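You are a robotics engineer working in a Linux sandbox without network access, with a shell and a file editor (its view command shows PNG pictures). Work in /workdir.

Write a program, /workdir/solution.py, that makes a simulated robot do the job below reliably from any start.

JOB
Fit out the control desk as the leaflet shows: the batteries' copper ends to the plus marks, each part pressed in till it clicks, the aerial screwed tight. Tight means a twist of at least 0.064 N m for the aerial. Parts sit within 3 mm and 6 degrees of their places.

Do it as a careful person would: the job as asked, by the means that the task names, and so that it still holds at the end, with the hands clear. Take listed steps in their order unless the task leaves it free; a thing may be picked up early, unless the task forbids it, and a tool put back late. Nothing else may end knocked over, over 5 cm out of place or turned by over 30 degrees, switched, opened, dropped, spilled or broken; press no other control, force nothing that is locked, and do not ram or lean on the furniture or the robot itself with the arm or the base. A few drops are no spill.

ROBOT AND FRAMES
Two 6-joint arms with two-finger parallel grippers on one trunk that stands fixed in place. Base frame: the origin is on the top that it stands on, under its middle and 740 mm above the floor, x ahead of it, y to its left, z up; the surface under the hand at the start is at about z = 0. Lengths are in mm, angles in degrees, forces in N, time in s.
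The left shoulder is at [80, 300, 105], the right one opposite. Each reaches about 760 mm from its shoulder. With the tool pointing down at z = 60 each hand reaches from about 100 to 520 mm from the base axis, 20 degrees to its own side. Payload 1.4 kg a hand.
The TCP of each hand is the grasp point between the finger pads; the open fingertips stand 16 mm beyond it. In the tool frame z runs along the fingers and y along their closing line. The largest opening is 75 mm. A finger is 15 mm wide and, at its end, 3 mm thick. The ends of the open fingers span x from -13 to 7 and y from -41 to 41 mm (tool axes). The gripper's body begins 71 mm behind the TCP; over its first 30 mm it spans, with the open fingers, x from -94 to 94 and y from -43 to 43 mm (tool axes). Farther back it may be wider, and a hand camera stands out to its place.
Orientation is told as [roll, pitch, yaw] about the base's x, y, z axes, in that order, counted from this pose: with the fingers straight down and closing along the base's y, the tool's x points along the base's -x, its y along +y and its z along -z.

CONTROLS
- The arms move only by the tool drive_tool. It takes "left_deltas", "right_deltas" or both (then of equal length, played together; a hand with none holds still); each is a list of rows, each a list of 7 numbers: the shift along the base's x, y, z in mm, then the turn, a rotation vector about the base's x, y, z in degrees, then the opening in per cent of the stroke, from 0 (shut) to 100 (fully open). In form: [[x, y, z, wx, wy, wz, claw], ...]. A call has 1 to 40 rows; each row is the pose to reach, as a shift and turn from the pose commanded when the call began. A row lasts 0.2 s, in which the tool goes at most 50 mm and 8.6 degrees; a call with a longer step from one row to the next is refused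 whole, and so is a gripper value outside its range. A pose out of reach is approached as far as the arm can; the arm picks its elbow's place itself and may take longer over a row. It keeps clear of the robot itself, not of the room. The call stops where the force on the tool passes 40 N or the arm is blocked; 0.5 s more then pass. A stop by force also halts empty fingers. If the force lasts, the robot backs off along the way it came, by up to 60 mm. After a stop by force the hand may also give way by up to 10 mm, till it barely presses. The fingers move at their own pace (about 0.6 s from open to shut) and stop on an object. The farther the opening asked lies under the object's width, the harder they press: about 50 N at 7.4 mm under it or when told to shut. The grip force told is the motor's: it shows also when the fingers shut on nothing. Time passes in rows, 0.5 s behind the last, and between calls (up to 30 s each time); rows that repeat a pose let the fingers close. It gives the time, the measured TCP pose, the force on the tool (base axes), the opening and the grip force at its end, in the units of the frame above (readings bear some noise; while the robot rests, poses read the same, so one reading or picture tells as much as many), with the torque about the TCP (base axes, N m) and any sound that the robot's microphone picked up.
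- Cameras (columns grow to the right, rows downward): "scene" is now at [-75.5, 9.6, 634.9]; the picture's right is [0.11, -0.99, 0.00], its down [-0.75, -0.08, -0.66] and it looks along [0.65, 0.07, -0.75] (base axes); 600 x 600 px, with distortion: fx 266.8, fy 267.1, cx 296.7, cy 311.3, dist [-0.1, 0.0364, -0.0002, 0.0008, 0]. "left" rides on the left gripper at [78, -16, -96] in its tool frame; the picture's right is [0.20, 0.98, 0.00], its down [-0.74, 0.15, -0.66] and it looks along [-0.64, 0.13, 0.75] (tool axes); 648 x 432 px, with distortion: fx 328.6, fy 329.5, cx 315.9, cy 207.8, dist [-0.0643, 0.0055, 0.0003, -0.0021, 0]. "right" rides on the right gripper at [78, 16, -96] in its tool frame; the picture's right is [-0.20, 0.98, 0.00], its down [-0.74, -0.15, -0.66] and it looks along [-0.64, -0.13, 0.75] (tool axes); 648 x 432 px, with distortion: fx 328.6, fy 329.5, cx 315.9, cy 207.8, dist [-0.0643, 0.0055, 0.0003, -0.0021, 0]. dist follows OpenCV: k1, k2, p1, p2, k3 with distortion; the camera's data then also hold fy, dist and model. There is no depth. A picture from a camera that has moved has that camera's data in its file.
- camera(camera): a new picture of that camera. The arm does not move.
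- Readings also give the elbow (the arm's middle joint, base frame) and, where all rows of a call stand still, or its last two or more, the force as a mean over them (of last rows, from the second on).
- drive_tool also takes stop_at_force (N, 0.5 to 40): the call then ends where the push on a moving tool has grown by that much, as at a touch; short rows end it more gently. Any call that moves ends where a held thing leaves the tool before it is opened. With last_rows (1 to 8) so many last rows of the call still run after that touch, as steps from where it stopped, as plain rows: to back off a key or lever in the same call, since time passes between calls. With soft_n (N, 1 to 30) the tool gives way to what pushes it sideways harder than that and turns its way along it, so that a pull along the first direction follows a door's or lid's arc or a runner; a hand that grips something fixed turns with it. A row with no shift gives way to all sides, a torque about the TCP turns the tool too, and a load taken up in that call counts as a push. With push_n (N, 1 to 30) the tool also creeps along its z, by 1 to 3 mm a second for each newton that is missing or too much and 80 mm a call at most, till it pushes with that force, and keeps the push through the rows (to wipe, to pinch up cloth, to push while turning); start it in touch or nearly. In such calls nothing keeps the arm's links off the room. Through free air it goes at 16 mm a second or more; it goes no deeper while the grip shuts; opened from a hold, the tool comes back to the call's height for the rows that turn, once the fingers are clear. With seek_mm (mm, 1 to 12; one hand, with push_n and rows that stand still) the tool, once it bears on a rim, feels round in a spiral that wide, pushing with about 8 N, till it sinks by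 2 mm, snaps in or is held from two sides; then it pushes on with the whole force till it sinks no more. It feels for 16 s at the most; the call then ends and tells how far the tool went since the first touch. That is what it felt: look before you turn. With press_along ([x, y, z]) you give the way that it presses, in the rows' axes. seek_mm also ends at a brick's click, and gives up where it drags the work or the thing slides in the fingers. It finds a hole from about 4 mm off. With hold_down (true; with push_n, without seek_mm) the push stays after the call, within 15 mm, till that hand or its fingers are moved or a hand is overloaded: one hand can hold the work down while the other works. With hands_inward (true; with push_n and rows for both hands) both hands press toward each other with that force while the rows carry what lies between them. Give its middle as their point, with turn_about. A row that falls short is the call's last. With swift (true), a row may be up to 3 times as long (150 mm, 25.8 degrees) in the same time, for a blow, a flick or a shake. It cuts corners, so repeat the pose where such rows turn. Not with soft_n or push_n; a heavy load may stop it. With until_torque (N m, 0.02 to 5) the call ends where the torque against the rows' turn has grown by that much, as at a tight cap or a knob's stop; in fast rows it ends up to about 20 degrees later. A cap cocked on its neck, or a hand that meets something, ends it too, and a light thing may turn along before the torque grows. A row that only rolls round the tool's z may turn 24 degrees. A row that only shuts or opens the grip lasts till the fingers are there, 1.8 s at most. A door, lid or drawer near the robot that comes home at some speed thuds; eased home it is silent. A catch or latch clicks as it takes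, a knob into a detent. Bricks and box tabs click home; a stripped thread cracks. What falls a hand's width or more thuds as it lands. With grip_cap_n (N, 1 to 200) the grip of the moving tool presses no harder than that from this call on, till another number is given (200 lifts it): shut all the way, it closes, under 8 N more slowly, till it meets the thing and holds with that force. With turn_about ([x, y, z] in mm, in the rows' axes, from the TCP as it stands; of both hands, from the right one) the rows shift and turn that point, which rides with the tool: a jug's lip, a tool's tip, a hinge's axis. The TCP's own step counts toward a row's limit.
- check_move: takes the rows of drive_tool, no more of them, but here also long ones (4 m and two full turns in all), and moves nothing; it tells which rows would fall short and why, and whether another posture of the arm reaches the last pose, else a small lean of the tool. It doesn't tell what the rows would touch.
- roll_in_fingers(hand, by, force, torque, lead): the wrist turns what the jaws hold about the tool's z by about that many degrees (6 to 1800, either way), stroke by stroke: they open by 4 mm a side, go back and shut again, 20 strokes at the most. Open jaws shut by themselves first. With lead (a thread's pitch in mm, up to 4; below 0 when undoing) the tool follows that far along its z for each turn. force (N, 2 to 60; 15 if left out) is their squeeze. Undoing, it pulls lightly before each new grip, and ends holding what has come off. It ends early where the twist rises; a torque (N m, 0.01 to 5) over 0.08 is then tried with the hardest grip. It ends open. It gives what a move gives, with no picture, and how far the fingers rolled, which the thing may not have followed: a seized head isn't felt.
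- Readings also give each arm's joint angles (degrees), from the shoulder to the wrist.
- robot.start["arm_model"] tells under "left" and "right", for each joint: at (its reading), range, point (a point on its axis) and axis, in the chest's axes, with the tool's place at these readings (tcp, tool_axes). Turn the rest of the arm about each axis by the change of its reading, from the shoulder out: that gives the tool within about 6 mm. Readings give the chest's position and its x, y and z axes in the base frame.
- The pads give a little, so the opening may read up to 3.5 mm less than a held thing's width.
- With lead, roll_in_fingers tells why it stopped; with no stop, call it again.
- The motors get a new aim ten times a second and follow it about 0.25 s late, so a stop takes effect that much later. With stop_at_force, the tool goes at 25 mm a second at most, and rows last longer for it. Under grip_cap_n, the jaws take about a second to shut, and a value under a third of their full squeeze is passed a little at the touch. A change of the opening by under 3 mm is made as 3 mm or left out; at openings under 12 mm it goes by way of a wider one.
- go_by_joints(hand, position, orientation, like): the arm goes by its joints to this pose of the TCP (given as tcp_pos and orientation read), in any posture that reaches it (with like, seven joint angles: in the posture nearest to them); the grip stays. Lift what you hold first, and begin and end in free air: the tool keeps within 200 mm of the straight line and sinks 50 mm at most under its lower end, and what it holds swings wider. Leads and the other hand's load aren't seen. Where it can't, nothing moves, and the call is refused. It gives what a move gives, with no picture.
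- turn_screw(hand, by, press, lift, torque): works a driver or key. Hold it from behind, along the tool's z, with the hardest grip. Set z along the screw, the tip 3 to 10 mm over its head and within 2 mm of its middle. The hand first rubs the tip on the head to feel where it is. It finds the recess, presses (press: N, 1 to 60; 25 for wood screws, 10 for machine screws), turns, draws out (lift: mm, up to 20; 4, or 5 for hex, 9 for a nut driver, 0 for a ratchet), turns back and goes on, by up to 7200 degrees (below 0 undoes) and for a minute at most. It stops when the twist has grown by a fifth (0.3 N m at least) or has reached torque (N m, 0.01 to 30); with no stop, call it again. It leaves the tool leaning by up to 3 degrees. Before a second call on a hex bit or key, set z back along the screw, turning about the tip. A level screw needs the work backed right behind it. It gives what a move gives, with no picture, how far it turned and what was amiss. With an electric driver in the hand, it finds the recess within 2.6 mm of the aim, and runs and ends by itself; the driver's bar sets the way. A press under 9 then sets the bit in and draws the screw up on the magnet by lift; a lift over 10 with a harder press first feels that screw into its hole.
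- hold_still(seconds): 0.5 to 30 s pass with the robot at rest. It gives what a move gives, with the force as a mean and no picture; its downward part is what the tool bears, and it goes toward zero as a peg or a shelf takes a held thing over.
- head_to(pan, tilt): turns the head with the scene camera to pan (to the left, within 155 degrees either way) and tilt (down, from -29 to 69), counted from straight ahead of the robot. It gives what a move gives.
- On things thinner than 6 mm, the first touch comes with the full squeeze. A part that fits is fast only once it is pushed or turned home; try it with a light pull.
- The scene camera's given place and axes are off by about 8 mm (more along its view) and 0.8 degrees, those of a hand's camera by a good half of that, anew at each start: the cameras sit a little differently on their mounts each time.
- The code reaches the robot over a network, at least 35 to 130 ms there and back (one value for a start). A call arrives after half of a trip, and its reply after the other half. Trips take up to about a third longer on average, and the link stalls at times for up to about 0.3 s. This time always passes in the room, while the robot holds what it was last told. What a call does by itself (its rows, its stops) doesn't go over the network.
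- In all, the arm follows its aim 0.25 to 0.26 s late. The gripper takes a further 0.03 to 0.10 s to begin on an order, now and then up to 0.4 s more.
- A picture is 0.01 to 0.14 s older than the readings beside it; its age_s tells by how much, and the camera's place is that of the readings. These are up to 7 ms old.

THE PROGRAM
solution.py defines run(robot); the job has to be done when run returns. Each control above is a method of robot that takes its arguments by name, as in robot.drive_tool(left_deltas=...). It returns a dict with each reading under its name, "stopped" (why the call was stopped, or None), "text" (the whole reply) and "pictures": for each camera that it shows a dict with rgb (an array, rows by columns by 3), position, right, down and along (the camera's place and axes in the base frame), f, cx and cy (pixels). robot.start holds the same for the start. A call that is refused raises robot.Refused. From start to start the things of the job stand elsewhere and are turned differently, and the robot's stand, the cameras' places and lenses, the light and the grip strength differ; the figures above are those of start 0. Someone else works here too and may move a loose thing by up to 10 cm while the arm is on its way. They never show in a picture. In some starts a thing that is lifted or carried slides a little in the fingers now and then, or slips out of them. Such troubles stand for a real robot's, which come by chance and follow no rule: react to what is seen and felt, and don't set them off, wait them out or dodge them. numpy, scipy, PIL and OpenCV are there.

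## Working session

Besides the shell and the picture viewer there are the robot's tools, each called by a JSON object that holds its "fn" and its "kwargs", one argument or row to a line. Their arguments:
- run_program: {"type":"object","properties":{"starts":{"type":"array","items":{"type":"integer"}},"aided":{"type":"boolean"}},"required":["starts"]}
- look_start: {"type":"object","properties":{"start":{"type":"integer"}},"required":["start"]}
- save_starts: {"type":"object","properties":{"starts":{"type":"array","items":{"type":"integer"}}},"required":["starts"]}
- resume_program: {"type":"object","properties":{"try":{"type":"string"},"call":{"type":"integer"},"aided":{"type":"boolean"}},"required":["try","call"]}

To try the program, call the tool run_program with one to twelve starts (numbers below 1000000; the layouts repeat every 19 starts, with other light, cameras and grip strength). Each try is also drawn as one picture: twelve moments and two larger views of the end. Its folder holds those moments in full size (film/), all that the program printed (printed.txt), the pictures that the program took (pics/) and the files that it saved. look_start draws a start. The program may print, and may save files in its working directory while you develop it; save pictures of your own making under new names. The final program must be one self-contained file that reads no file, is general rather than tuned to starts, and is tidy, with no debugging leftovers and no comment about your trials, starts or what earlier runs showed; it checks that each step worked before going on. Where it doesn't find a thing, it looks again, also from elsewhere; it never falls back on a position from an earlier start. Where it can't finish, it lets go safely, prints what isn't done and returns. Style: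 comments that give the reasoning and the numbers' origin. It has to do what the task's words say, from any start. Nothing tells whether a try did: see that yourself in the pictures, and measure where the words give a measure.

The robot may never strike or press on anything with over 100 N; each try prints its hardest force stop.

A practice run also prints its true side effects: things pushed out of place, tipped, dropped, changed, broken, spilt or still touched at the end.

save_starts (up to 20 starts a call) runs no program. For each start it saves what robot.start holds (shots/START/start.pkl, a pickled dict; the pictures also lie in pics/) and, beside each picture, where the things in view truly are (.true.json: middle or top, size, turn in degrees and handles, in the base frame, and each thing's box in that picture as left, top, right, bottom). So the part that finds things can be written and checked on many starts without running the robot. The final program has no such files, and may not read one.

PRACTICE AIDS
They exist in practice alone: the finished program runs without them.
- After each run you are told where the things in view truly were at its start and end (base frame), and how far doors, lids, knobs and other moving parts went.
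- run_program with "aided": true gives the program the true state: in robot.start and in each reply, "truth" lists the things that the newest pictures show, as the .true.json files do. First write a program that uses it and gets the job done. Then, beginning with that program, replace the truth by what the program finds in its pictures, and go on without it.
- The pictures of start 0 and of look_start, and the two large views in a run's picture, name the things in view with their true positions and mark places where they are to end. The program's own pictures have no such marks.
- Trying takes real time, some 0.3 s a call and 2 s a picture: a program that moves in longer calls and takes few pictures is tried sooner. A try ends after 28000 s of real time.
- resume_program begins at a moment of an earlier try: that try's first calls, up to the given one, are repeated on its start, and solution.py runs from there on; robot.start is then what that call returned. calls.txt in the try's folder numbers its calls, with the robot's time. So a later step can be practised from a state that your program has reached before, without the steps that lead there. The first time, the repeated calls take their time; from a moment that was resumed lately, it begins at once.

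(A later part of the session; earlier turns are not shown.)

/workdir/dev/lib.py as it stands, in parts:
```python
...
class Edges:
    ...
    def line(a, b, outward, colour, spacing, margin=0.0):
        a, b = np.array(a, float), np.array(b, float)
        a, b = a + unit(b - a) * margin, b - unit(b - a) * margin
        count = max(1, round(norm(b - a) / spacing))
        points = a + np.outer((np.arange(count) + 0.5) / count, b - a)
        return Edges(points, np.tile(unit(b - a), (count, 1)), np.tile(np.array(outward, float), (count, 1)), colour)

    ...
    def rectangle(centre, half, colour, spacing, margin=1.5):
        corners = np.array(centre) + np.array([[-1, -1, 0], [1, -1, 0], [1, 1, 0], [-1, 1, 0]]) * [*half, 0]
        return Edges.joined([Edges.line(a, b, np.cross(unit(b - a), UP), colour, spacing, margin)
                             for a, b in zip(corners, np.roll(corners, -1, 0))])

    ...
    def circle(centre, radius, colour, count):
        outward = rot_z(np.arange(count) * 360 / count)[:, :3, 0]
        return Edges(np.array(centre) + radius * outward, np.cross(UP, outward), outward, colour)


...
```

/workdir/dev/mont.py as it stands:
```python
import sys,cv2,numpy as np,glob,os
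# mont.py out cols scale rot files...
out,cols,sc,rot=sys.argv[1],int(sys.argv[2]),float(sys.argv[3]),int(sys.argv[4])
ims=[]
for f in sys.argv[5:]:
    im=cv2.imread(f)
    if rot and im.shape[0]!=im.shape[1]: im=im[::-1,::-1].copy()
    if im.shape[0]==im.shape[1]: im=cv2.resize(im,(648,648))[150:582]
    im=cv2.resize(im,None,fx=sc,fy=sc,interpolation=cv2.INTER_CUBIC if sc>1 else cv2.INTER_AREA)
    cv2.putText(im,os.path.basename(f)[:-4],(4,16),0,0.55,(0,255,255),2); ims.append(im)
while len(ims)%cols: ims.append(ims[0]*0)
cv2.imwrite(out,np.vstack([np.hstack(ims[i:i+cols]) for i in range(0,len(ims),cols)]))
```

View /workdir/v/a.png

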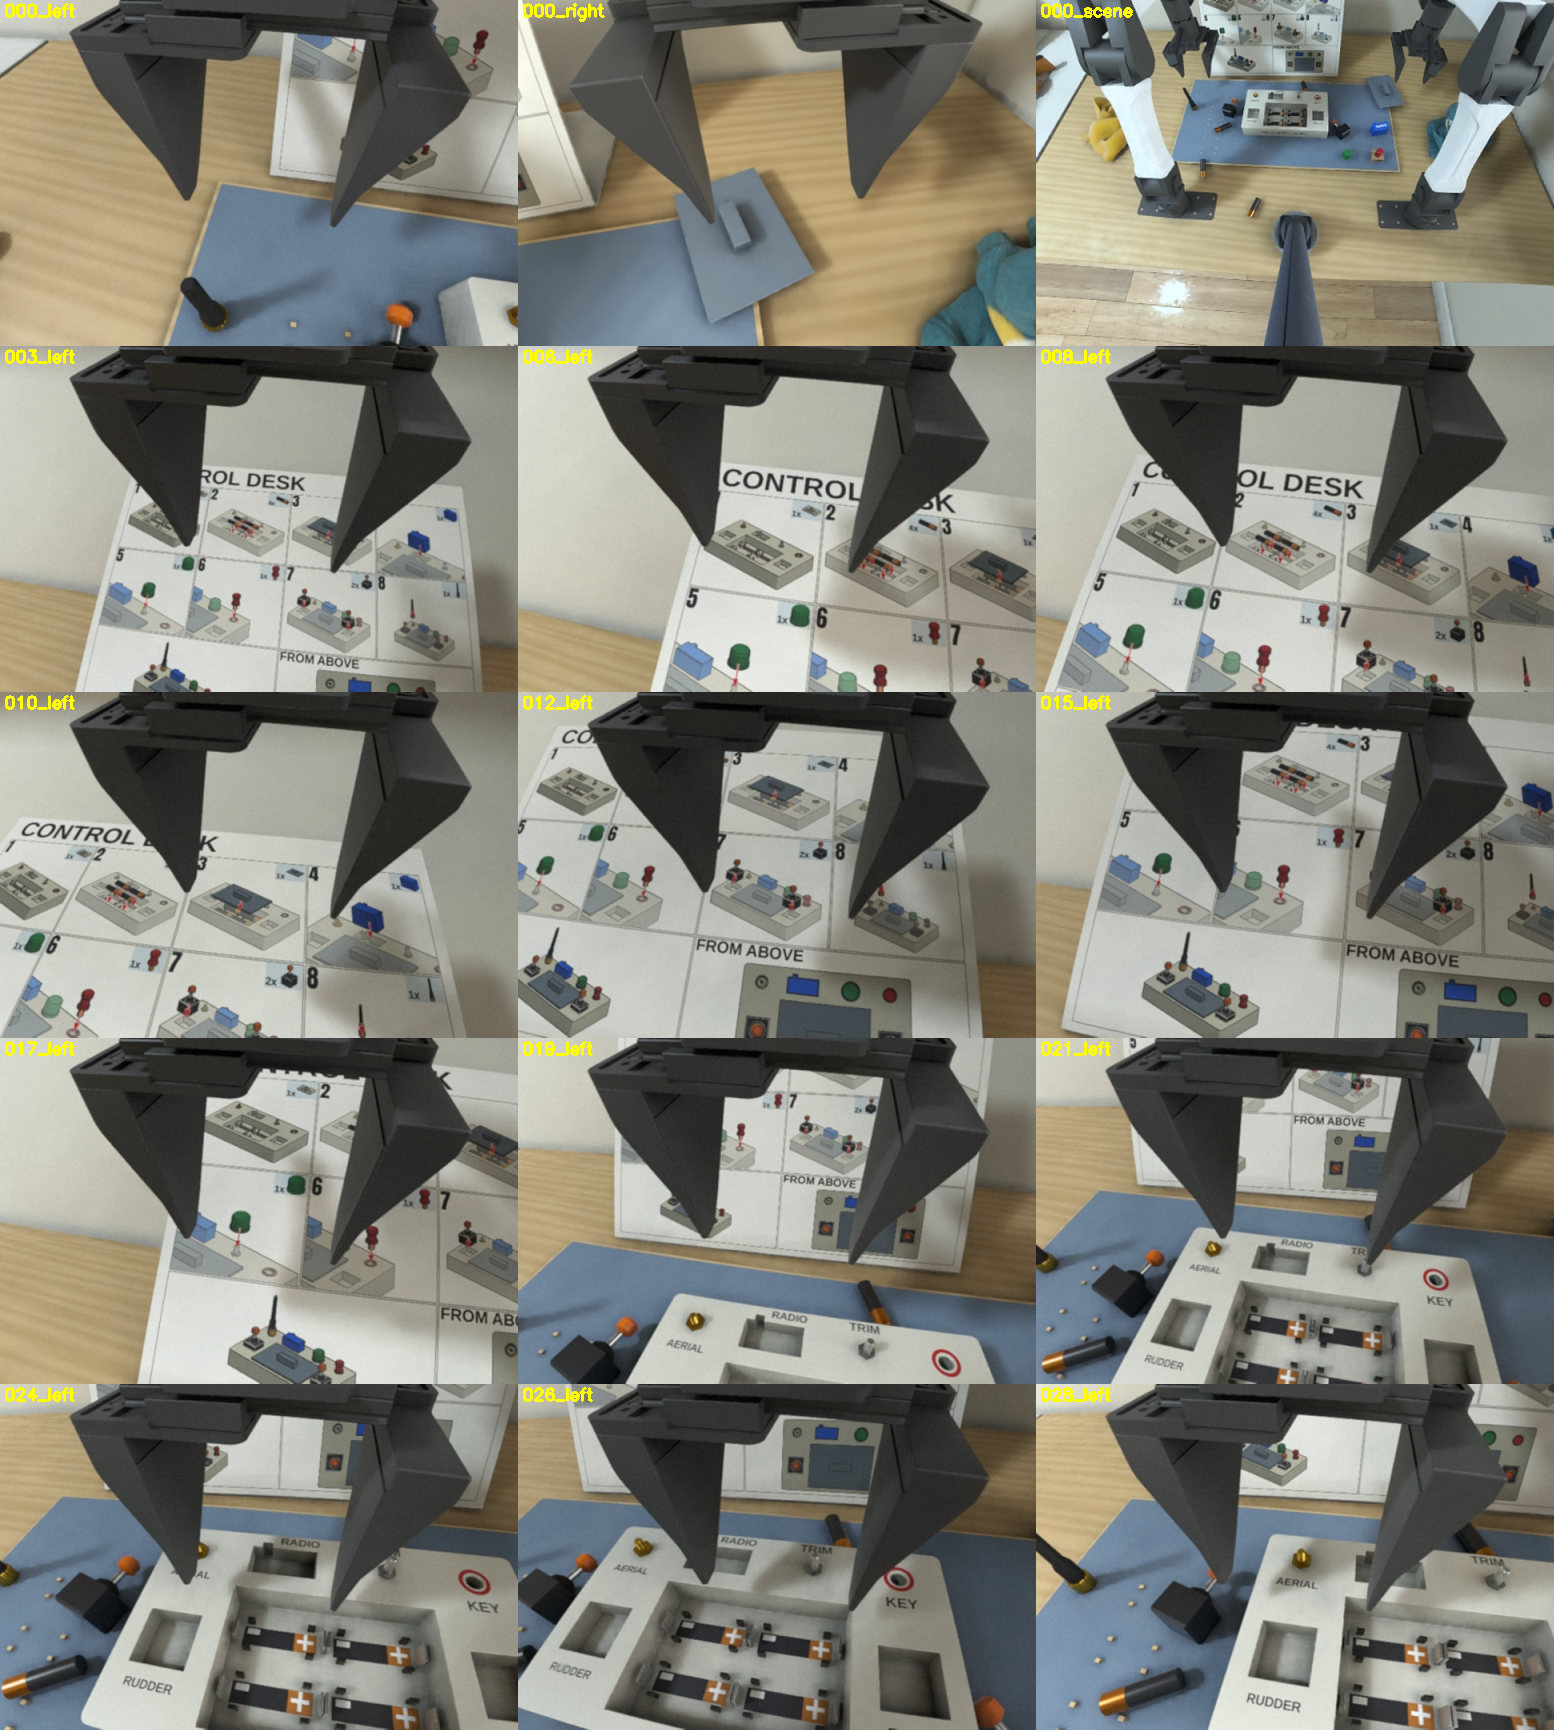

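```bash
cd /workdir && python3 dev/mont.py v/a.png 3 0.8 1 $(ls runs/005_start12/pics/*.png | tail -18)
```

```text
(no output)
```

View /workdir/v/a.png

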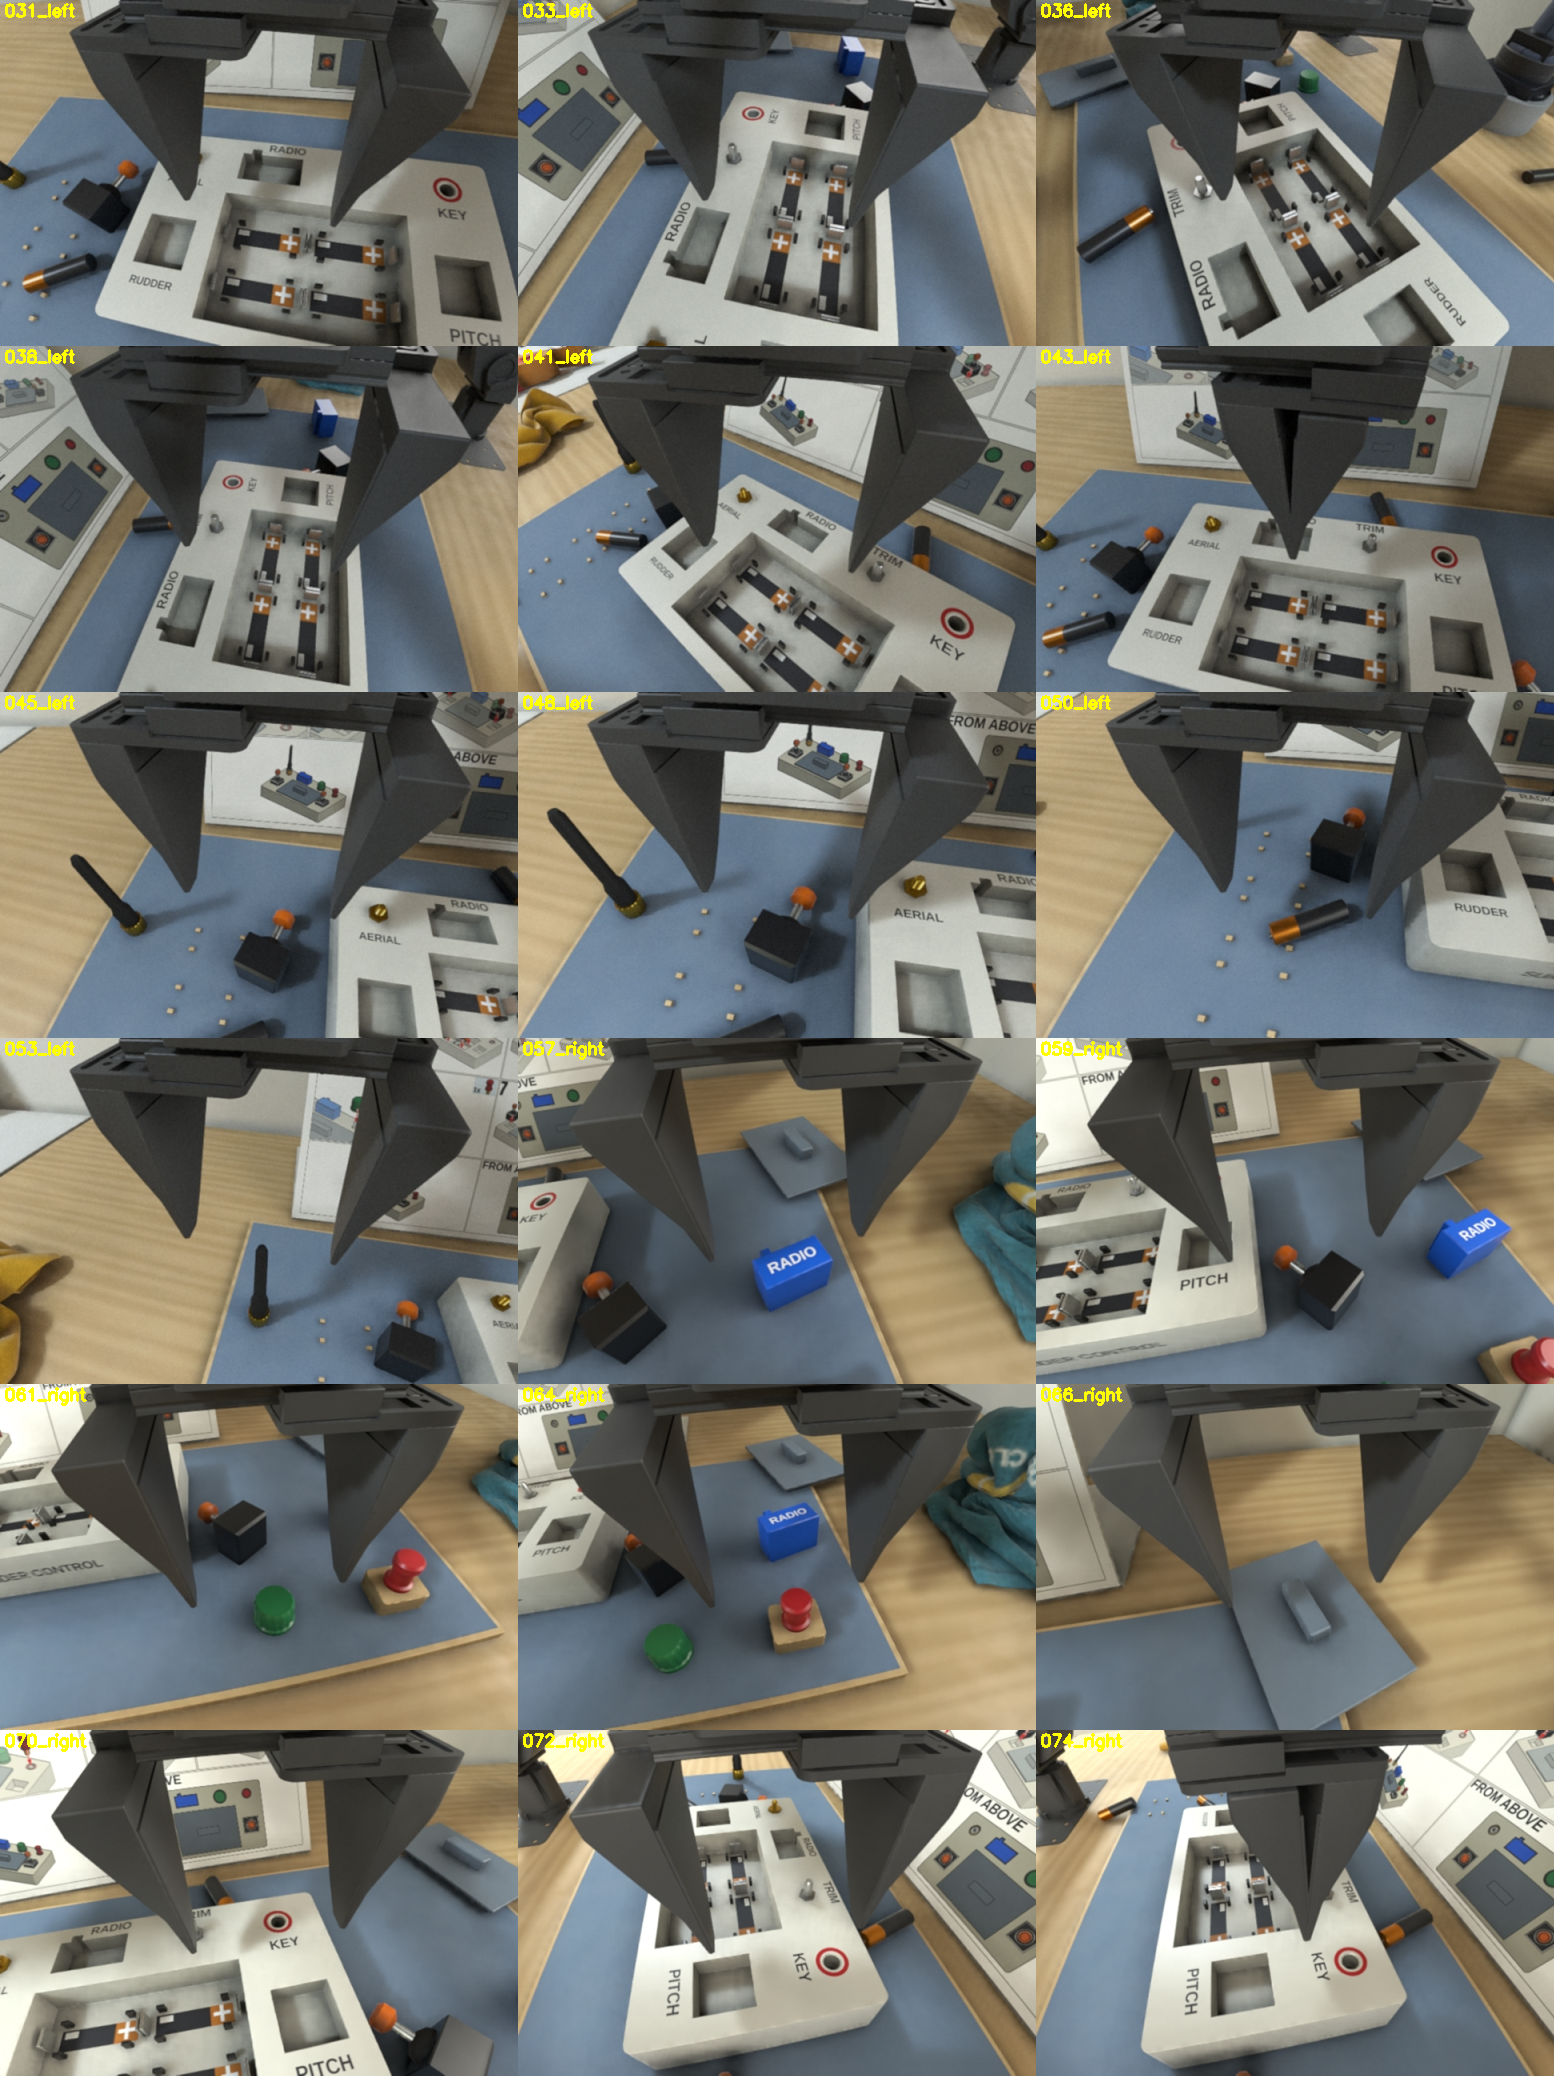

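```bash
cd /workdir && cat shots/12/pics/000_scene.true.json | head -c 1500; echo; python3 - <<'E'
import json,glob
for s in range(19):
    d={}
    for f in glob.glob(f'shots/{s}/pics/*.true.json'):
        j=json.load(open(f))
        L=j if isinstance(j,list) else j.get('things',j)
        for t in L: d[t['name']]=t
    if s==0: print(list(d))
    def f(t):
        c=t.get('centre',t.get('middle'))
        return f"{c[0]:.0f},{c[1]:.0f},{c[2]:.0f} y{t.get('yaw',0):.0f}"+(f" t{t['tilt']:.0f}" if t.get('tilt') else '')
    print(s,' | '.join(n.replace('battery','b').replace('joystick','j').replace('control ','').replace(' module','').replace('arming ','').replace('trim ','')+' '+f(t) for n,t in sorted(d.items()) if any(k in n for k in('batt','joy','desk','radio','knob','plug','aerial'))))
E
```

```text
{"time_s": 0.0, "things": [{"name": "control desk", "centre": [330.0, 40.0, 35.0], "size": [234.0, 134.0, 52.0], "yaw": -90.0, "tilt": 0, "foot_top_z": [9.0, 61.0], "box": [237, 242, 339, 299]}, {"name": "battery", "centre": [155.0, 249.0, 12.0], "size": [50.0, 14.0, 14.0], "yaw": -172.0, "tilt": 14, "foot_top_z": [-1.0, 26.0], "box": [190, 323, 196, 346]}, {"name": "battery", "centre": [60.0, 103.0, 7.0], "size": [50.0, 14.0, 14.0], "yaw": 160.0, "tilt": 0, "foot_top_z": [0.0, 14.0], "box": [245, 367, 261, 391]}, {"name": "battery", "centre": [281.0, 217.0, 16.0], "size": [50.0, 14.0, 14.0], "yaw": 121.0, "tilt": 0, "foot_top_z": [9.0, 23.0], "box": [206, 280, 227, 293]}, {"name": "battery", "centre": [436.0, -12.0, 16.0], "size": [50.0, 14.0, 14.0], "yaw": -162.0, "tilt": 0, "foot_top_z": [9.0, 23.0], "box": [306, 232, 315, 245]}, {"name": "battery cover", "centre": [439.0, -260.0, 20.0], "size": [124.0, 84.0, 22.0], "yaw": 15.0, "tilt": 0, "foot_top_z": [9.0, 31.0], "box":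 [381, 224, 427, 265]}, {"name": "radio module", "centre": [292.0, -221.0, 26.0], "size": [43.0, 26.0, 34.0], "yaw": -75.0, "tilt": 0, "foot_top_z": [9.0, 43.0], "box": [386, 279, 409, 297]}, {"name": "trim knob", "centre": [212.0, -130.0, 19.0], "size": [26.0, 26.0, 19.0], "yaw": -90.0, "tilt": 0, "foot_top_z": [9.0, 28.0], "box": [354, 311, 367, 325]}, {"name": "arming plug", "centre": [212.0, -210.0, 28.0], "size": [18.0, 18.0, 36.0], "yaw": -90.0, "tilt": 0, "foot_top_z": [10.0, 46.0], "box": [392, 31
['control desk', 'battery', 'battery cover', 'radio module', 'trim knob', 'arming plug', 'joystick module', 'aerial', 'teal t-shirt', 'radio board', 'duster', 'control desk leaflet']
0 aerial 352,316,55 y-91 | plug 246,-191,18 y28 t90 | b 453,67,16 y-37 | b cover 401,-240,20 y95 | desk 324,73,35 y-104 | desk leaflet 602,43,133 y-88 | j 313,-109,25 y133 t90 | radio board 318,38,12 y-91 | radio 314,-232,22 y74 t90 | knob 234,-121,19 y106
1 aerial 300,318,55 y-90 | plug 162,-210,28 y-90 | b 406,134,16 y-66 t11 | b cover 417,-248,20 y169 | desk 262,67,35 y87 | desk leaflet 554,44,133 y-91 | j 235,-145,37 y-102 | radio board 270,40,12 y-90 | radio 242,-221,26 y-75 | knob 162,-164,19 y93
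2 aerial 350,368,55 y-90 | plug 244,-143,18 y94 t90 | b 365,270,16 y45 | b cover 397,-219,20 y179 | desk 306,102,35 y-19 | desk leaflet 592,63,133 y-91 | j 314,-87,25 y150 t90 | radio board 320,90,12 y-90 | radio 292,-171,26 y-75 | knob 222,-95,19 y-147
3 aerial 300,268,55 y-90 | plug 162,-260,28 y-90 | b 385,110,16 y-43 t11 | b cover 345,-232,20 y-87 | desk 259,-52,35 y17 | desk leaflet 536,50,133 y-89 | j 226,-196,25 y33 t90 | radio board 270,-10,12 y-90 | radio 263,-272,22 y-4 t90 | knob 165,-194,19 y101
4 aerial 350,218,55 y-90 | plug 212,-310,28 y-90 | b 347,145,16 y-90 t8 | b cover 394,-378,19 y82 t8 | desk 318,-34,35 y-100 | desk leaflet 597,-45,133 y-92 | j 308,-229,25 y104 t90 | radio board 320,-60,12 y-90 | radio 257,-271,22 y-73 t90 | knob 308,-311,19 y-164
5 aerial 300,218,55 y-90 | plug 171,-342,18 y124 t90 | b 309,148,16 y43 t47 | b cover 345,-282,20 y-87 | desk 208,-41,35 y-33 | desk leaflet 552,5,133 y-91 | j 396,-107,25 y124 t90 | radio board 270,-60,12 y-90 | radio 242,-321,26 y-75 | knob 162,-230,19 y-90
6 aerial 350,268,55 y-90 | plug 220,-289,18 y-127 t90 | b 462,189,16 y99 | b cover 395,-232,20 y-87 | desk 330,-10,35 y-90 | desk leaflet 605,-68,133 y-89 | j 285,-195,37 y-102 | radio board 320,-10,12 y-90 | radio 292,-271,26 y-75 | knob 212,-180,19 y-90
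7 aerial 350,318,55 y-90 | plug 257,-129,18 y79 t90 | b 404,236,16 y-111 | b cover 430,-266,20 y179 | desk 320,13,35 y28 | desk leaflet 599,15,133 y-90 | j 318,-140,25 y-29 t90 | radio board 320,40,12 y-90 | radio 249,-221,22 y80 t90 | knob 212,-130,19 y-90
8 aerial 350,318,55 y-90 | plug 212,-210,28 y-90 | b 362,179,16 y-4 t11 | b cover 426,-253,20 y173 | desk 296,1,35 y8 | desk leaflet 608,82,133 y-92 | j 285,-145,37 y-102 | radio board 320,40,12 y-90 | radio 260,-222,22 y154 t90 | knob 212,-130,19 y-90
9 aerial 350,318,55 y-90 | plug 207,-166,18 y84 t90 | b 312,240,16 y-12 | b cover 421,-210,20 y-88 | desk 261,36,35 y-110 | desk leaflet 600,77,133 y-92 | j 269,-134,25 y122 t90 | radio board 320,40,12 y-90 | radio 290,-237,22 y-120 t90 | knob 212,-130,19 y-90
10 aerial 350,318,55 y-90 | plug 234,-191,18 y49 t90 | b 410,256,16 y-42 | b cover 416,-245,20 y-101 | desk 330,40,35 y-90 | desk leaflet 598,54,133 y-88 | j 450,21,25 y-82 t90 | radio board 320,40,12 y-90 | radio 278,-239,22 y-122 t90 | knob 212,-130,19 y-90
11 aerial 350,418,55 y-90 | plug 240,-103,18 y4 t90 | b 347,345,16 y-90 t8 | b cover 395,-82,20 y-87 | desk 266,74,35 y3 | desk leaflet 603,251,133 y-90 | j 304,286,25 y122 t90 | radio board 320,140,12 y-90 | radio 292,-121,26 y-75 | knob 208,-49,19 y85
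12 aerial 350,318,55 y-90 | plug 212,-210,28 y-90 | b 436,-12,16 y-162 | b cover 439,-260,20 y15 | desk 330,40,35 y-90 | desk leaflet 592,96,133 y-88 | j 290,-110,25 y37 t90 | radio board 320,40,12 y-90 | radio 292,-221,26 y-75 | knob 212,-130,19 y-90
13 aerial 350,218,55 y-90 | plug 212,-310,28 y-90 | b 354,109,16 y-14 t11 | b cover 395,-282,20 y-87 | desk 294,-78,35 y-89 | desk leaflet 604,-53,133 y-89 | j 414,-184,25 y-11 t90 | radio board 320,-60,12 y-90 | radio 296,-292,22 y59 t90 | knob 221,-271,19 y25
14 aerial 300,218,55 y-90 | plug 162,-310,28 y-90 | b 297,145,16 y-90 t8 | b cover 373,-364,20 y37 | desk 214,-59,35 y-46 | desk leaflet 550,-64,133 y-88 | j 249,-232,25 y176 t90 | radio board 270,-60,12 y-90 | radio 215,-327,22 y164 t90 | knob 161,-243,19 y-52
15 aerial 350,318,55 y-90 | plug 239,-222,18 y136 t90 | b 469,241,16 y-91 | b cover 405,-263,20 y40 | desk 282,32,35 y-64 | desk leaflet 605,91,133 y-88 | j 455,-50,25 y17 t90 | radio board 320,40,12 y-90 | radio 292,-221,26 y-75 | knob 223,-154,19 y144
16 aerial 350,418,55 y-90 | plug 212,-110,28 y-90 | b 468,190,16 y-77 t11 | b cover 417,-158,20 y2 | desk 289,115,35 y28 | desk leaflet 608,89,133 y-90 | j 353,-62,25 y148 t90 | radio board 320,140,12 y-90 | radio 286,-87,22 y106 t90 | knob 212,-30,19 y-90
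17 aerial 341,319,55 y-89 | plug 214,-211,28 y-89 | b 287,187,16 y167 | b cover 404,-272,19 y-2 t12 | desk 271,16,35 y-12 | desk leaflet 601,7,133 y-94 | j 273,-117,25 y137 t90 | radio board 317,41,12 y-89 | radio 276,-223,22 y127 t90 | knob 212,-131,19 y-89
18 aerial 346,220,55 y-90 | plug 217,-338,18 y-83 t90 | b 369,153,16 y-117 t11 | b cover 389,-281,20 y-87 | desk 325,-58,35 y-90 | desk leaflet 605,-52,133 y-93 | j 279,-243,37 y-102 | radio board 315,-58,12 y-90 | radio 296,-305,22 y110 t90 | knob 230,-276,19 y-13
```

```bash
cd /workdir && cat > dev/layouts.py <<'E'
import json,glob,numpy as np
def layout(s):
    out=[]
    for f in sorted(glob.glob(f'/workdir/shots/{s}/pics/*.true.json')):
        for t in json.load(open(f))['things']:
            if not any(o['name']==t['name'] and o['centre']==t['centre'] for o in out): out.append(t)
    return out
E
python3 - <<'E'
import sys; sys.path.insert(0,'dev')
from layouts import *
import cv2
ims=[]
for s in range(19):
    im=np.full((330,560,3),255,np.uint8)
    P=lambda p:(int(280-p[1]*0.52),int(322-p[0]*0.52))
    for t in layout(s):
        c=np.array(t['centre']); sx,sy,sz=t['size']; a=np.radians(t['yaw'])
        n=t['name']
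        if t['tilt']==90:
            sx,sy=sx,sz
        R=np.array([[np.cos(a),-np.sin(a)],[np.sin(a),np.cos(a)]])
        pts=np.array([P(c[:2]+R@[i*sx/2,j*sy/2]) for i,j in((1,1),(1,-1),(-1,-1),(-1,1))])
        col={'battery':(0,100,200),'battery cover':(150,120,90),'radio module':(255,0,0),'trim knob':(0,160,0),'arming plug':(0,0,255),'joystick module':(0,0,0),'aerial':(200,0,200),'control desk':(90,90,90)}.get(n,(200,200,200))
        cv2.polylines(im,[pts],True,col,1,cv2.LINE_AA)
        if n in('control desk',):
            cv2.line(im,P(c[:2]+R@[-88,44]),P(c[:2]+R@[88,44]),(0,0,255),1); cv2.circle(im,P(c[:2]+R@[-88,44]),3,(200,0,200),-1)
        if n=='battery': cv2.circle(im,P(c[:2]+R@[20,0]),2,col,-1)
        if t['tilt']>3 and n!='control desk leaflet': cv2.putText(im,str(t['tilt']),(P(c)[0]+8,P(c)[1]),0,0.35,col,1)
    for y in(300,-300): cv2.circle(im,P((60,y)),20,(0,0,0),1)
    cv2.circle(im,P((0,0)),20,(0,0,0),1)
    cv2.putText(im,str(s),(4,18),0,0.6,(0,0,0),2); cv2.rectangle(im,(0,0),(559,329),(0,0,0),1)
    ims.append(im)
ims+= [ims[0]*0]*2
cv2.imwrite('v/a.png',np.vstack([np.hstack(ims[i:i+3]) for i in range(0,21,3)]))
E
```

```text
Traceback (most recent call last):
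  File "<stdin>", line 9, in <module>
KeyError: 'size'
```

View /workdir/v/a.png

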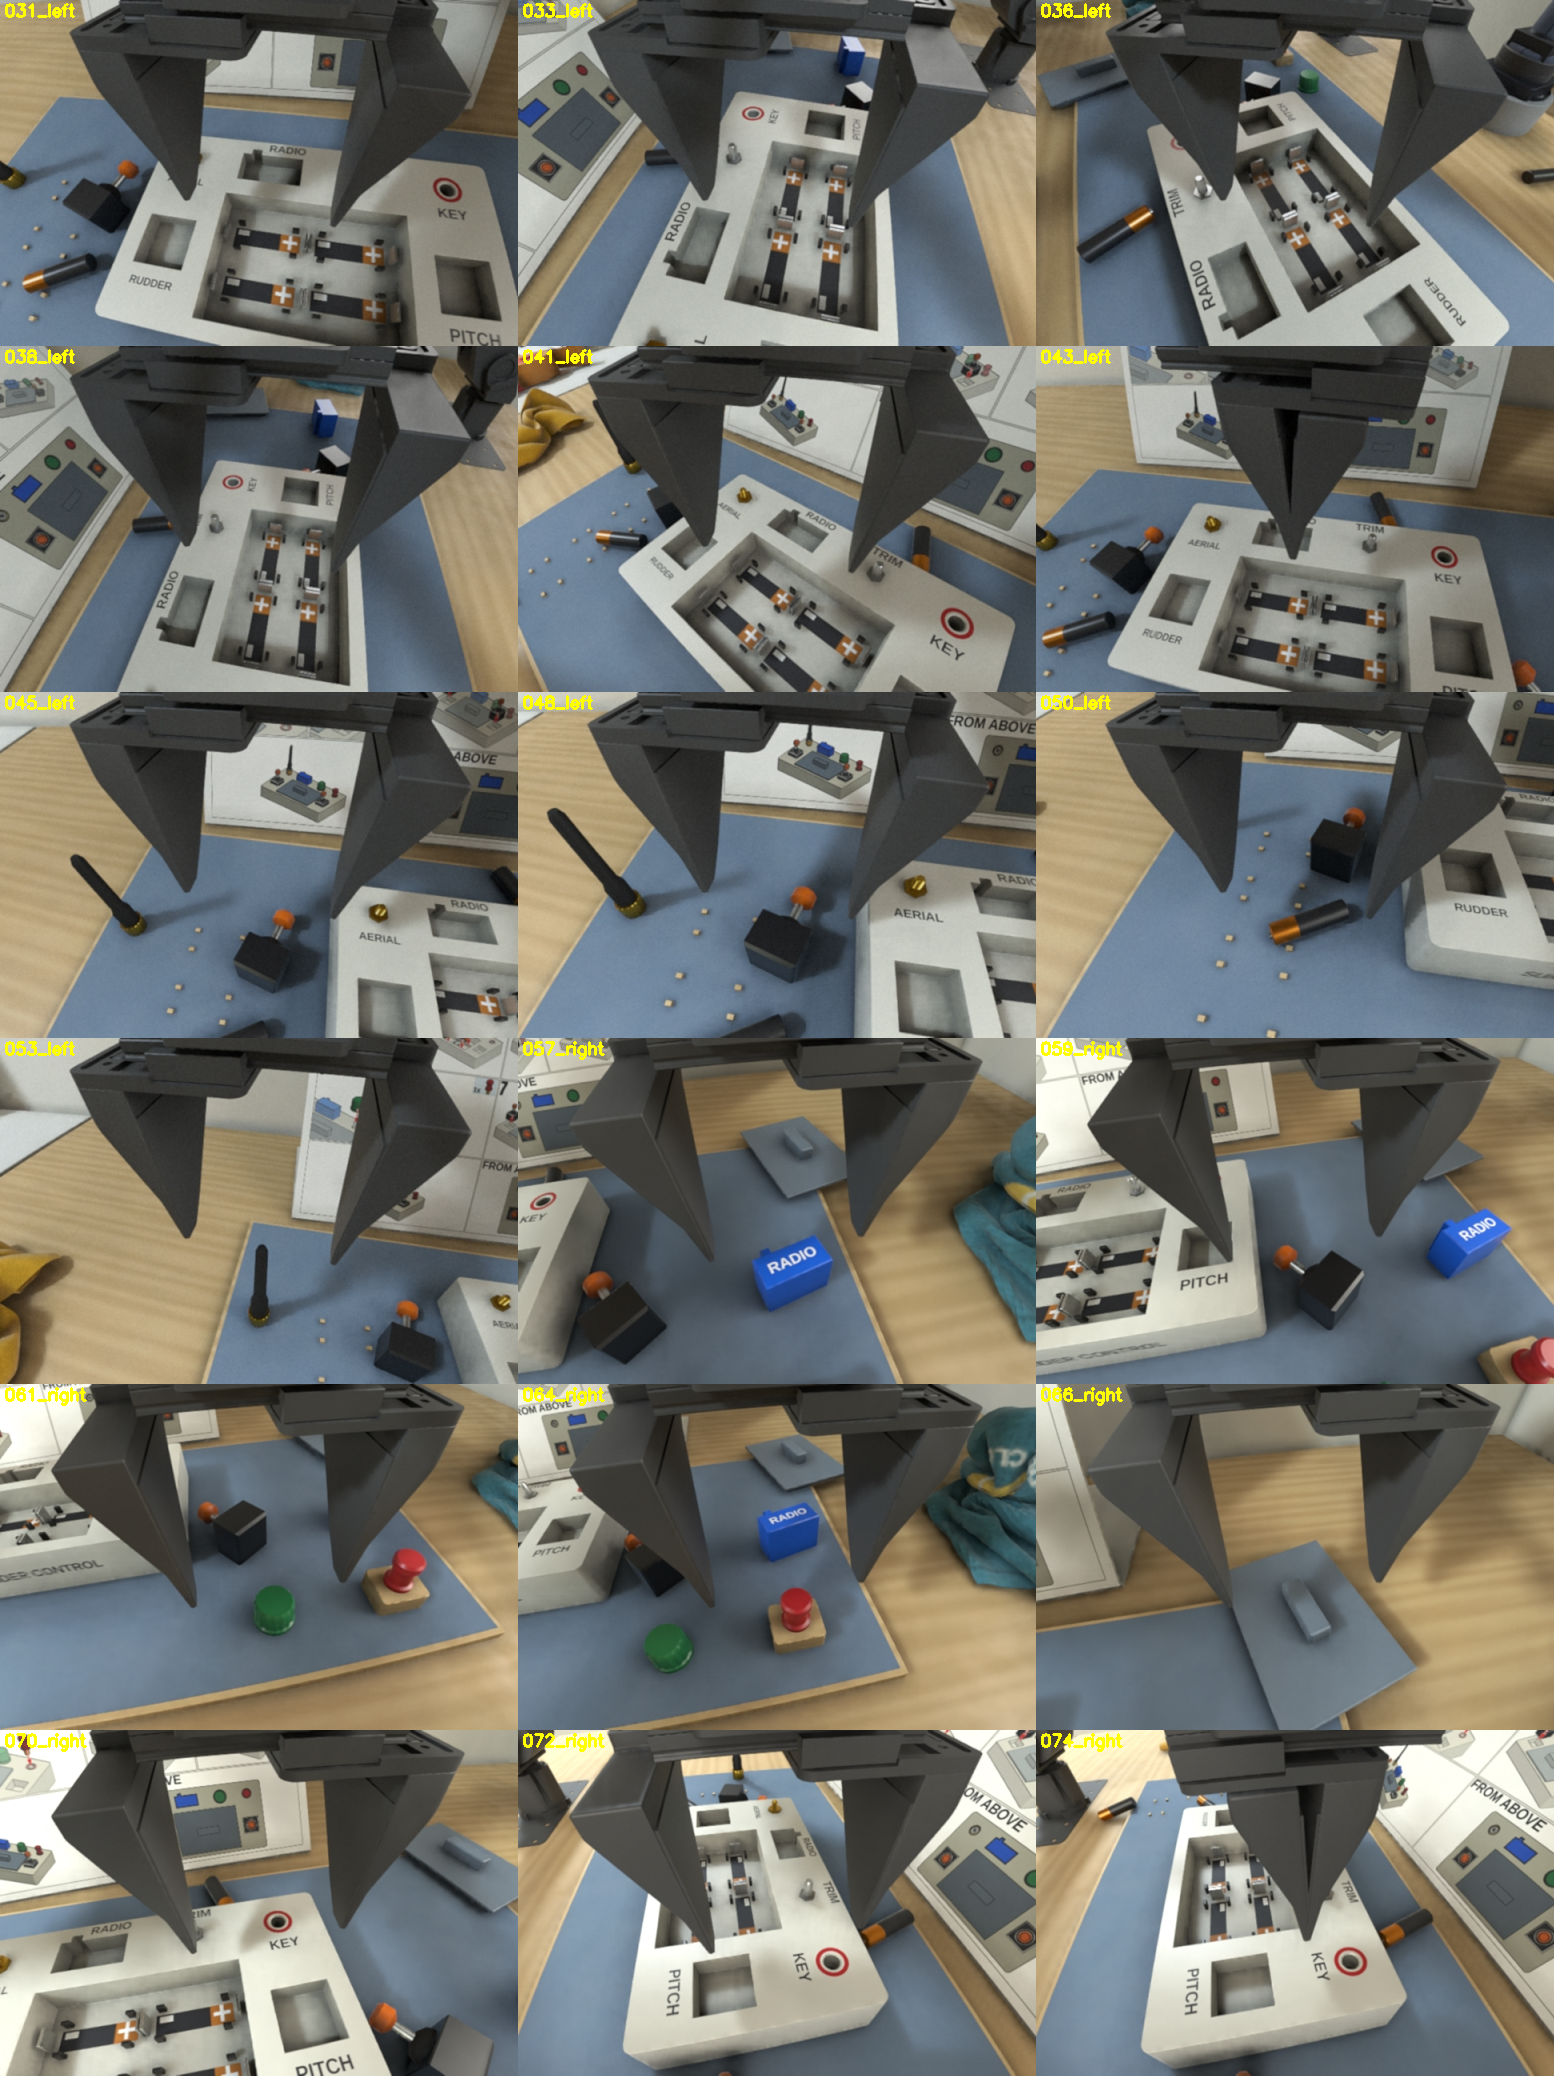

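```bash
cd /workdir && cat > dev/plan_view.py <<'E'
import sys; sys.path.insert(0,'dev')
from layouts import *
import cv2
ims=[]
for s in range(19):
    im=np.full((300,500,3),255,np.uint8)
    P=lambda p:(int(250-p[1]*0.48),int(292-p[0]*0.48))
    for t in layout(s):
        if 'size' not in t:
            print(s,t); continue
        c=np.array(t['centre']); sx,sy,sz=t['size']; a=np.radians(t.get('yaw',0))
        n=t['name']
        if t.get('tilt')==90:
            sx,sy=sx,sz
        R=np.array([[np.cos(a),-np.sin(a)],[np.sin(a),np.cos(a)]])
        pts=np.array([P(c[:2]+R@[i*sx/2,j*sy/2]) for i,j in((1,1),(1,-1),(-1,-1),(-1,1))])
        col={'battery':(0,100,200),'battery cover':(150,120,90),'radio module':(255,0,0),'trim knob':(0,160,0),'arming plug':(0,0,255),'joystick module':(0,0,0),'aerial':(200,0,200),'control desk':(90,90,90)}.get(n,(200,200,200))
        cv2.polylines(im,[pts],True,col,1,cv2.LINE_AA)
        if n in('control desk',):
            cv2.line(im,P(c[:2]+R@[-88,44]),P(c[:2]+R@[88,44]),(0,0,255),1); cv2.circle(im,P(c[:2]+R@[-88,44]),3,(200,0,200),-1)
        if n=='battery': cv2.circle(im,P(c[:2]+R@[20,0]),2,col,-1)
        if t.get('tilt',0)>3 and n!='control desk leaflet': cv2.putText(im,str(t['tilt']),(P(c)[0]+8,P(c)[1]),0,0.35,col,1)
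    for y in(300,-300): cv2.circle(im,P((60,y)),20,(0,0,0),1)
    cv2.circle(im,P((0,0)),20,(0,0,0),1)
    cv2.putText(im,str(s),(4,18),0,0.6,(0,0,0),2); cv2.rectangle(im,(0,0),(499,299),(0,0,0),1)
    ims.append(im)
ims+= [ims[0]*0]
cv2.imwrite('v/b.png',np.vstack([np.hstack(ims[i:i+4]) for i in range(0,20,4)]))
E
python3 dev/plan_view.py | cut -c1-200 | head -5
```

```text
0 {'name': 'teal t-shirt', 'centre': [293.0, -461.0, 32.0], 'corners': [[192.0, -410.0, 4.0], [340.0, -578.0, 8.0], [392.0, -505.0, 2.0], [222.0, -361.0, 4.0]], 'top_z': 111.0, 'own_corners': [[214.0,
0 {'name': 'duster', 'centre': [281.0, 564.0, 18.0], 'corners': [[165.0, 523.0, 1.0], [372.0, 529.0, 10.0], [375.0, 616.0, 5.0], [243.0, 650.0, 1.0]], 'top_z': 66.0, 'own_corners': [[375.0, 616.0, 5.0
1 {'name': 'teal t-shirt', 'centre': [243.0, -461.0, 32.0], 'corners': [[142.0, -410.0, 4.0], [290.0, -578.0, 8.0], [342.0, -505.0, 2.0], [172.0, -361.0, 4.0]], 'top_z': 111.0, 'own_corners': [[164.0,
1 {'name': 'duster', 'centre': [231.0, 564.0, 18.0], 'corners': [[115.0, 523.0, 1.0], [322.0, 529.0, 10.0], [325.0, 616.0, 5.0], [193.0, 650.0, 1.0]], 'top_z': 66.0, 'own_corners': [[325.0, 616.0, 5.0
2 {'name': 'teal t-shirt', 'centre': [293.0, -411.0, 32.0], 'corners': [[192.0, -360.0, 4.0], [340.0, -528.0, 8.0], [392.0, -455.0, 2.0], [222.0, -311.0, 4.0]], 'top_z': 111.0, 'own_corners': [[214.0,
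```

View /workdir/v/b.png

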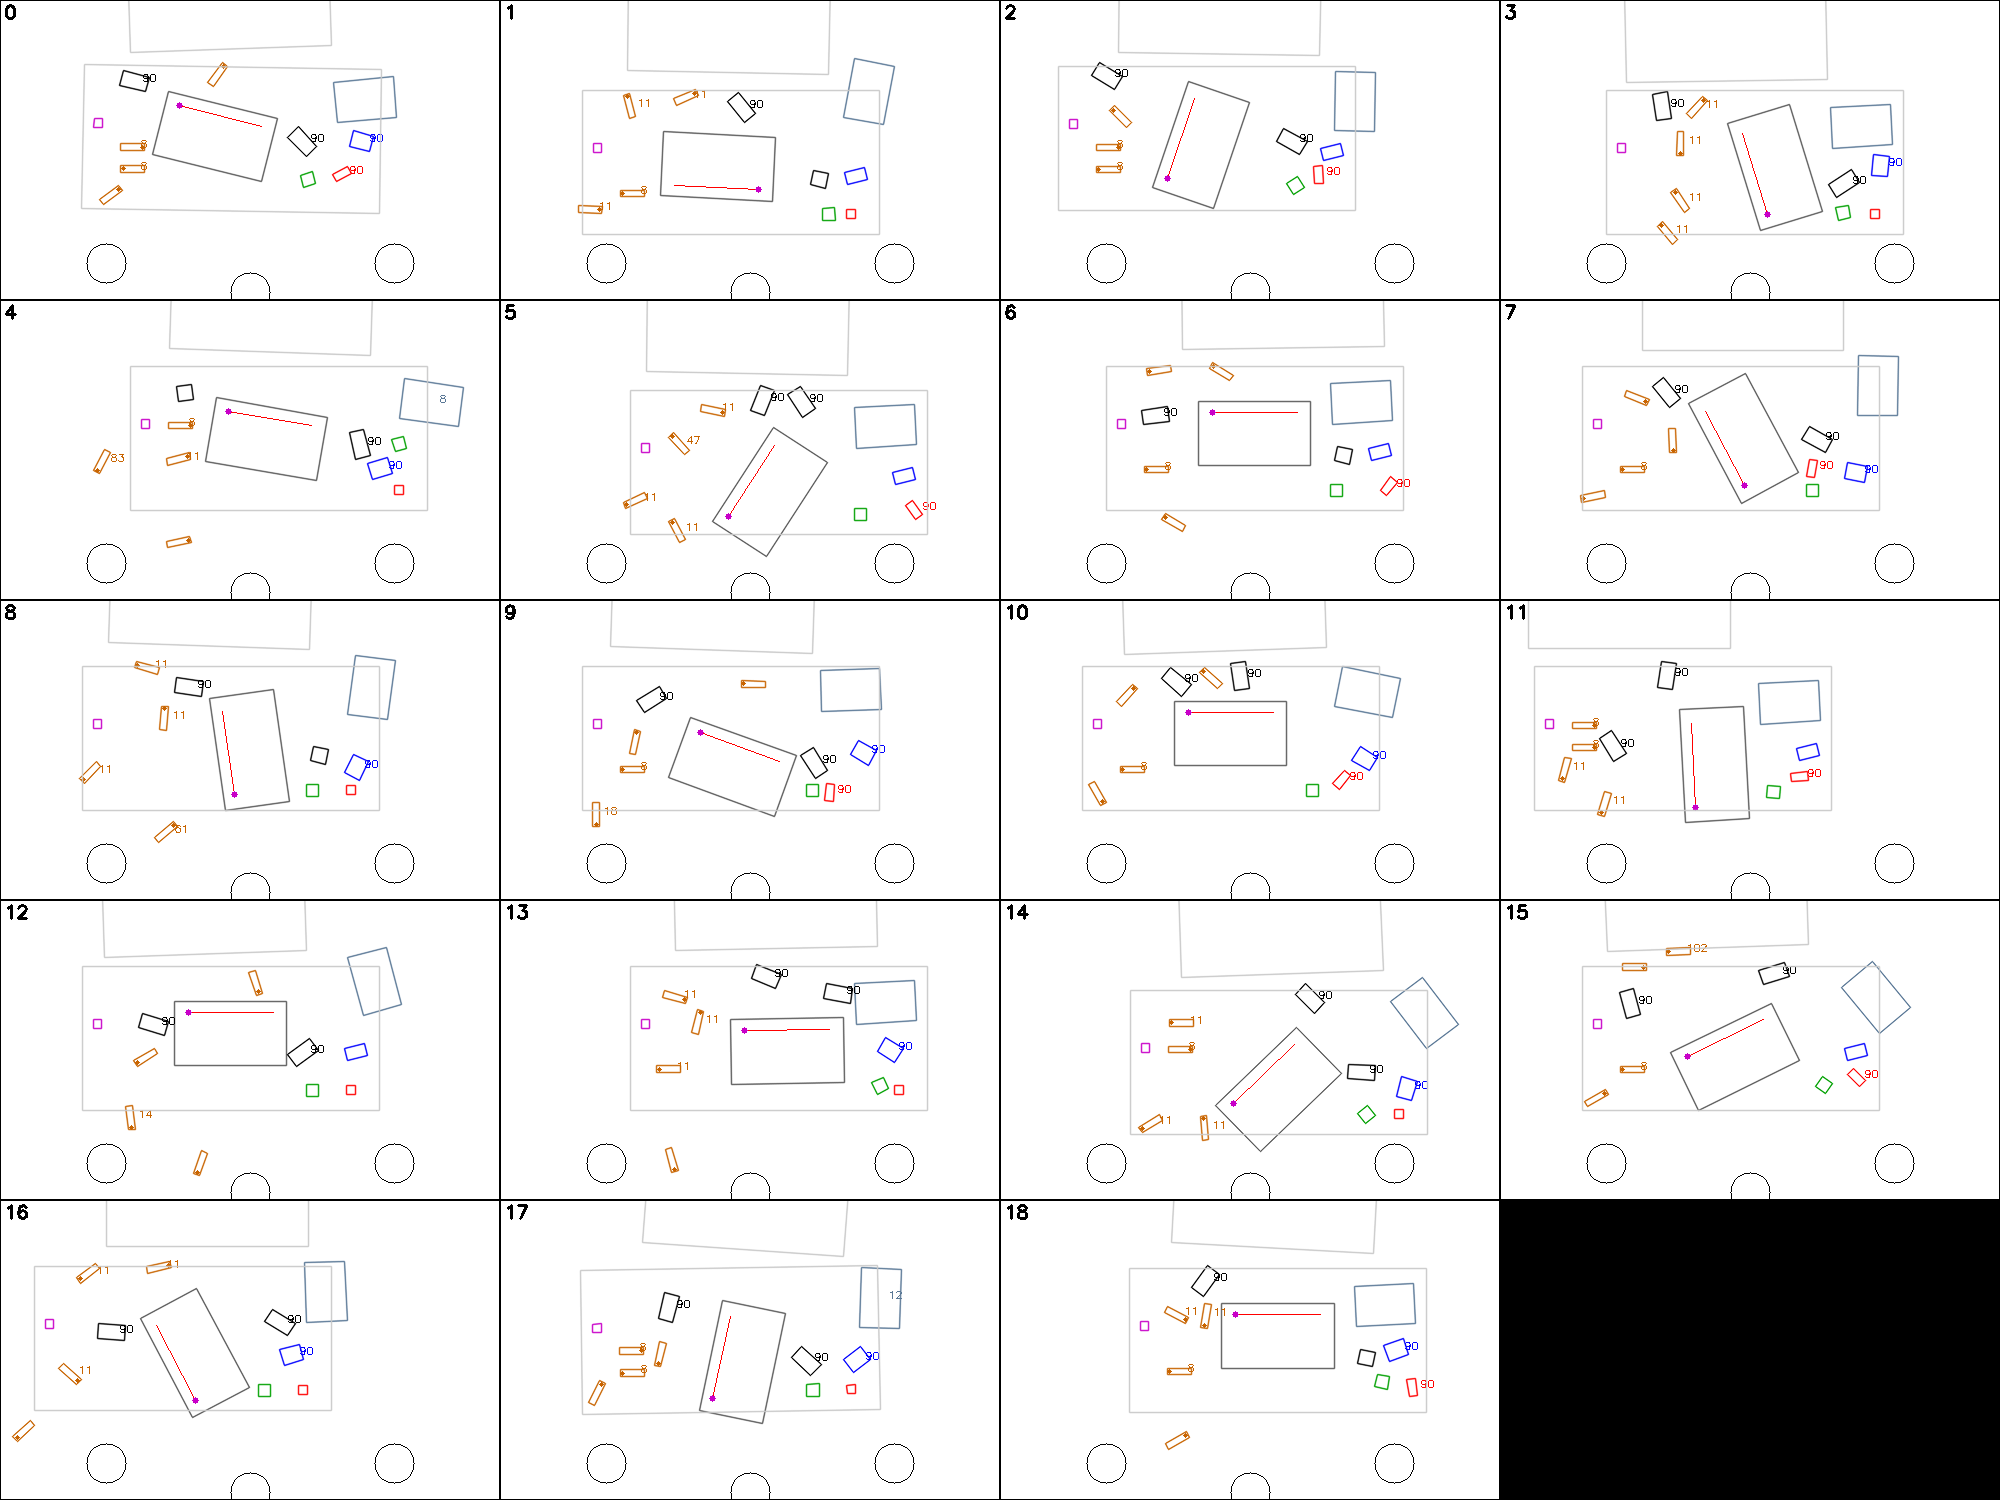

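```bash
cd /workdir && cat dev/t3.py; python3 dev/mont.py v/a.png 4 0.7 0 $(for s in 0 1 2 3 4 5 6 7 8 9 10 11 13 14 15 16 17 18; do echo shots/$s/pics/000_scene.png; done)
```

```text
from lib import *
import pickle,json,time
np.set_printoptions(precision=2,suppress=True,linewidth=200)
for i in range(19):
    s=pickle.load(open(f'../shots/{i}/start.pkl','rb'));t0=time.time()
    d=[t for t in json.load(open(f'../shots/{i}/pics/000_scene.true.json'))['things'] if t['name']=='control desk'][0]
    g,sc=desk_from_above(View(s['pictures']['scene']));t1=time.time()
    m=[find_mount(h,[s['pictures'][h]]) for h in SIDE]
    print(i,g-[*d['centre'][:2],d['yaw']],round(sc,2),*[(gap(nominal_mount(h),a),round(b,2)) for h,(a,b) in zip(SIDE,m)],round(t1-t0,2),round(time.time()-t1,2))
```

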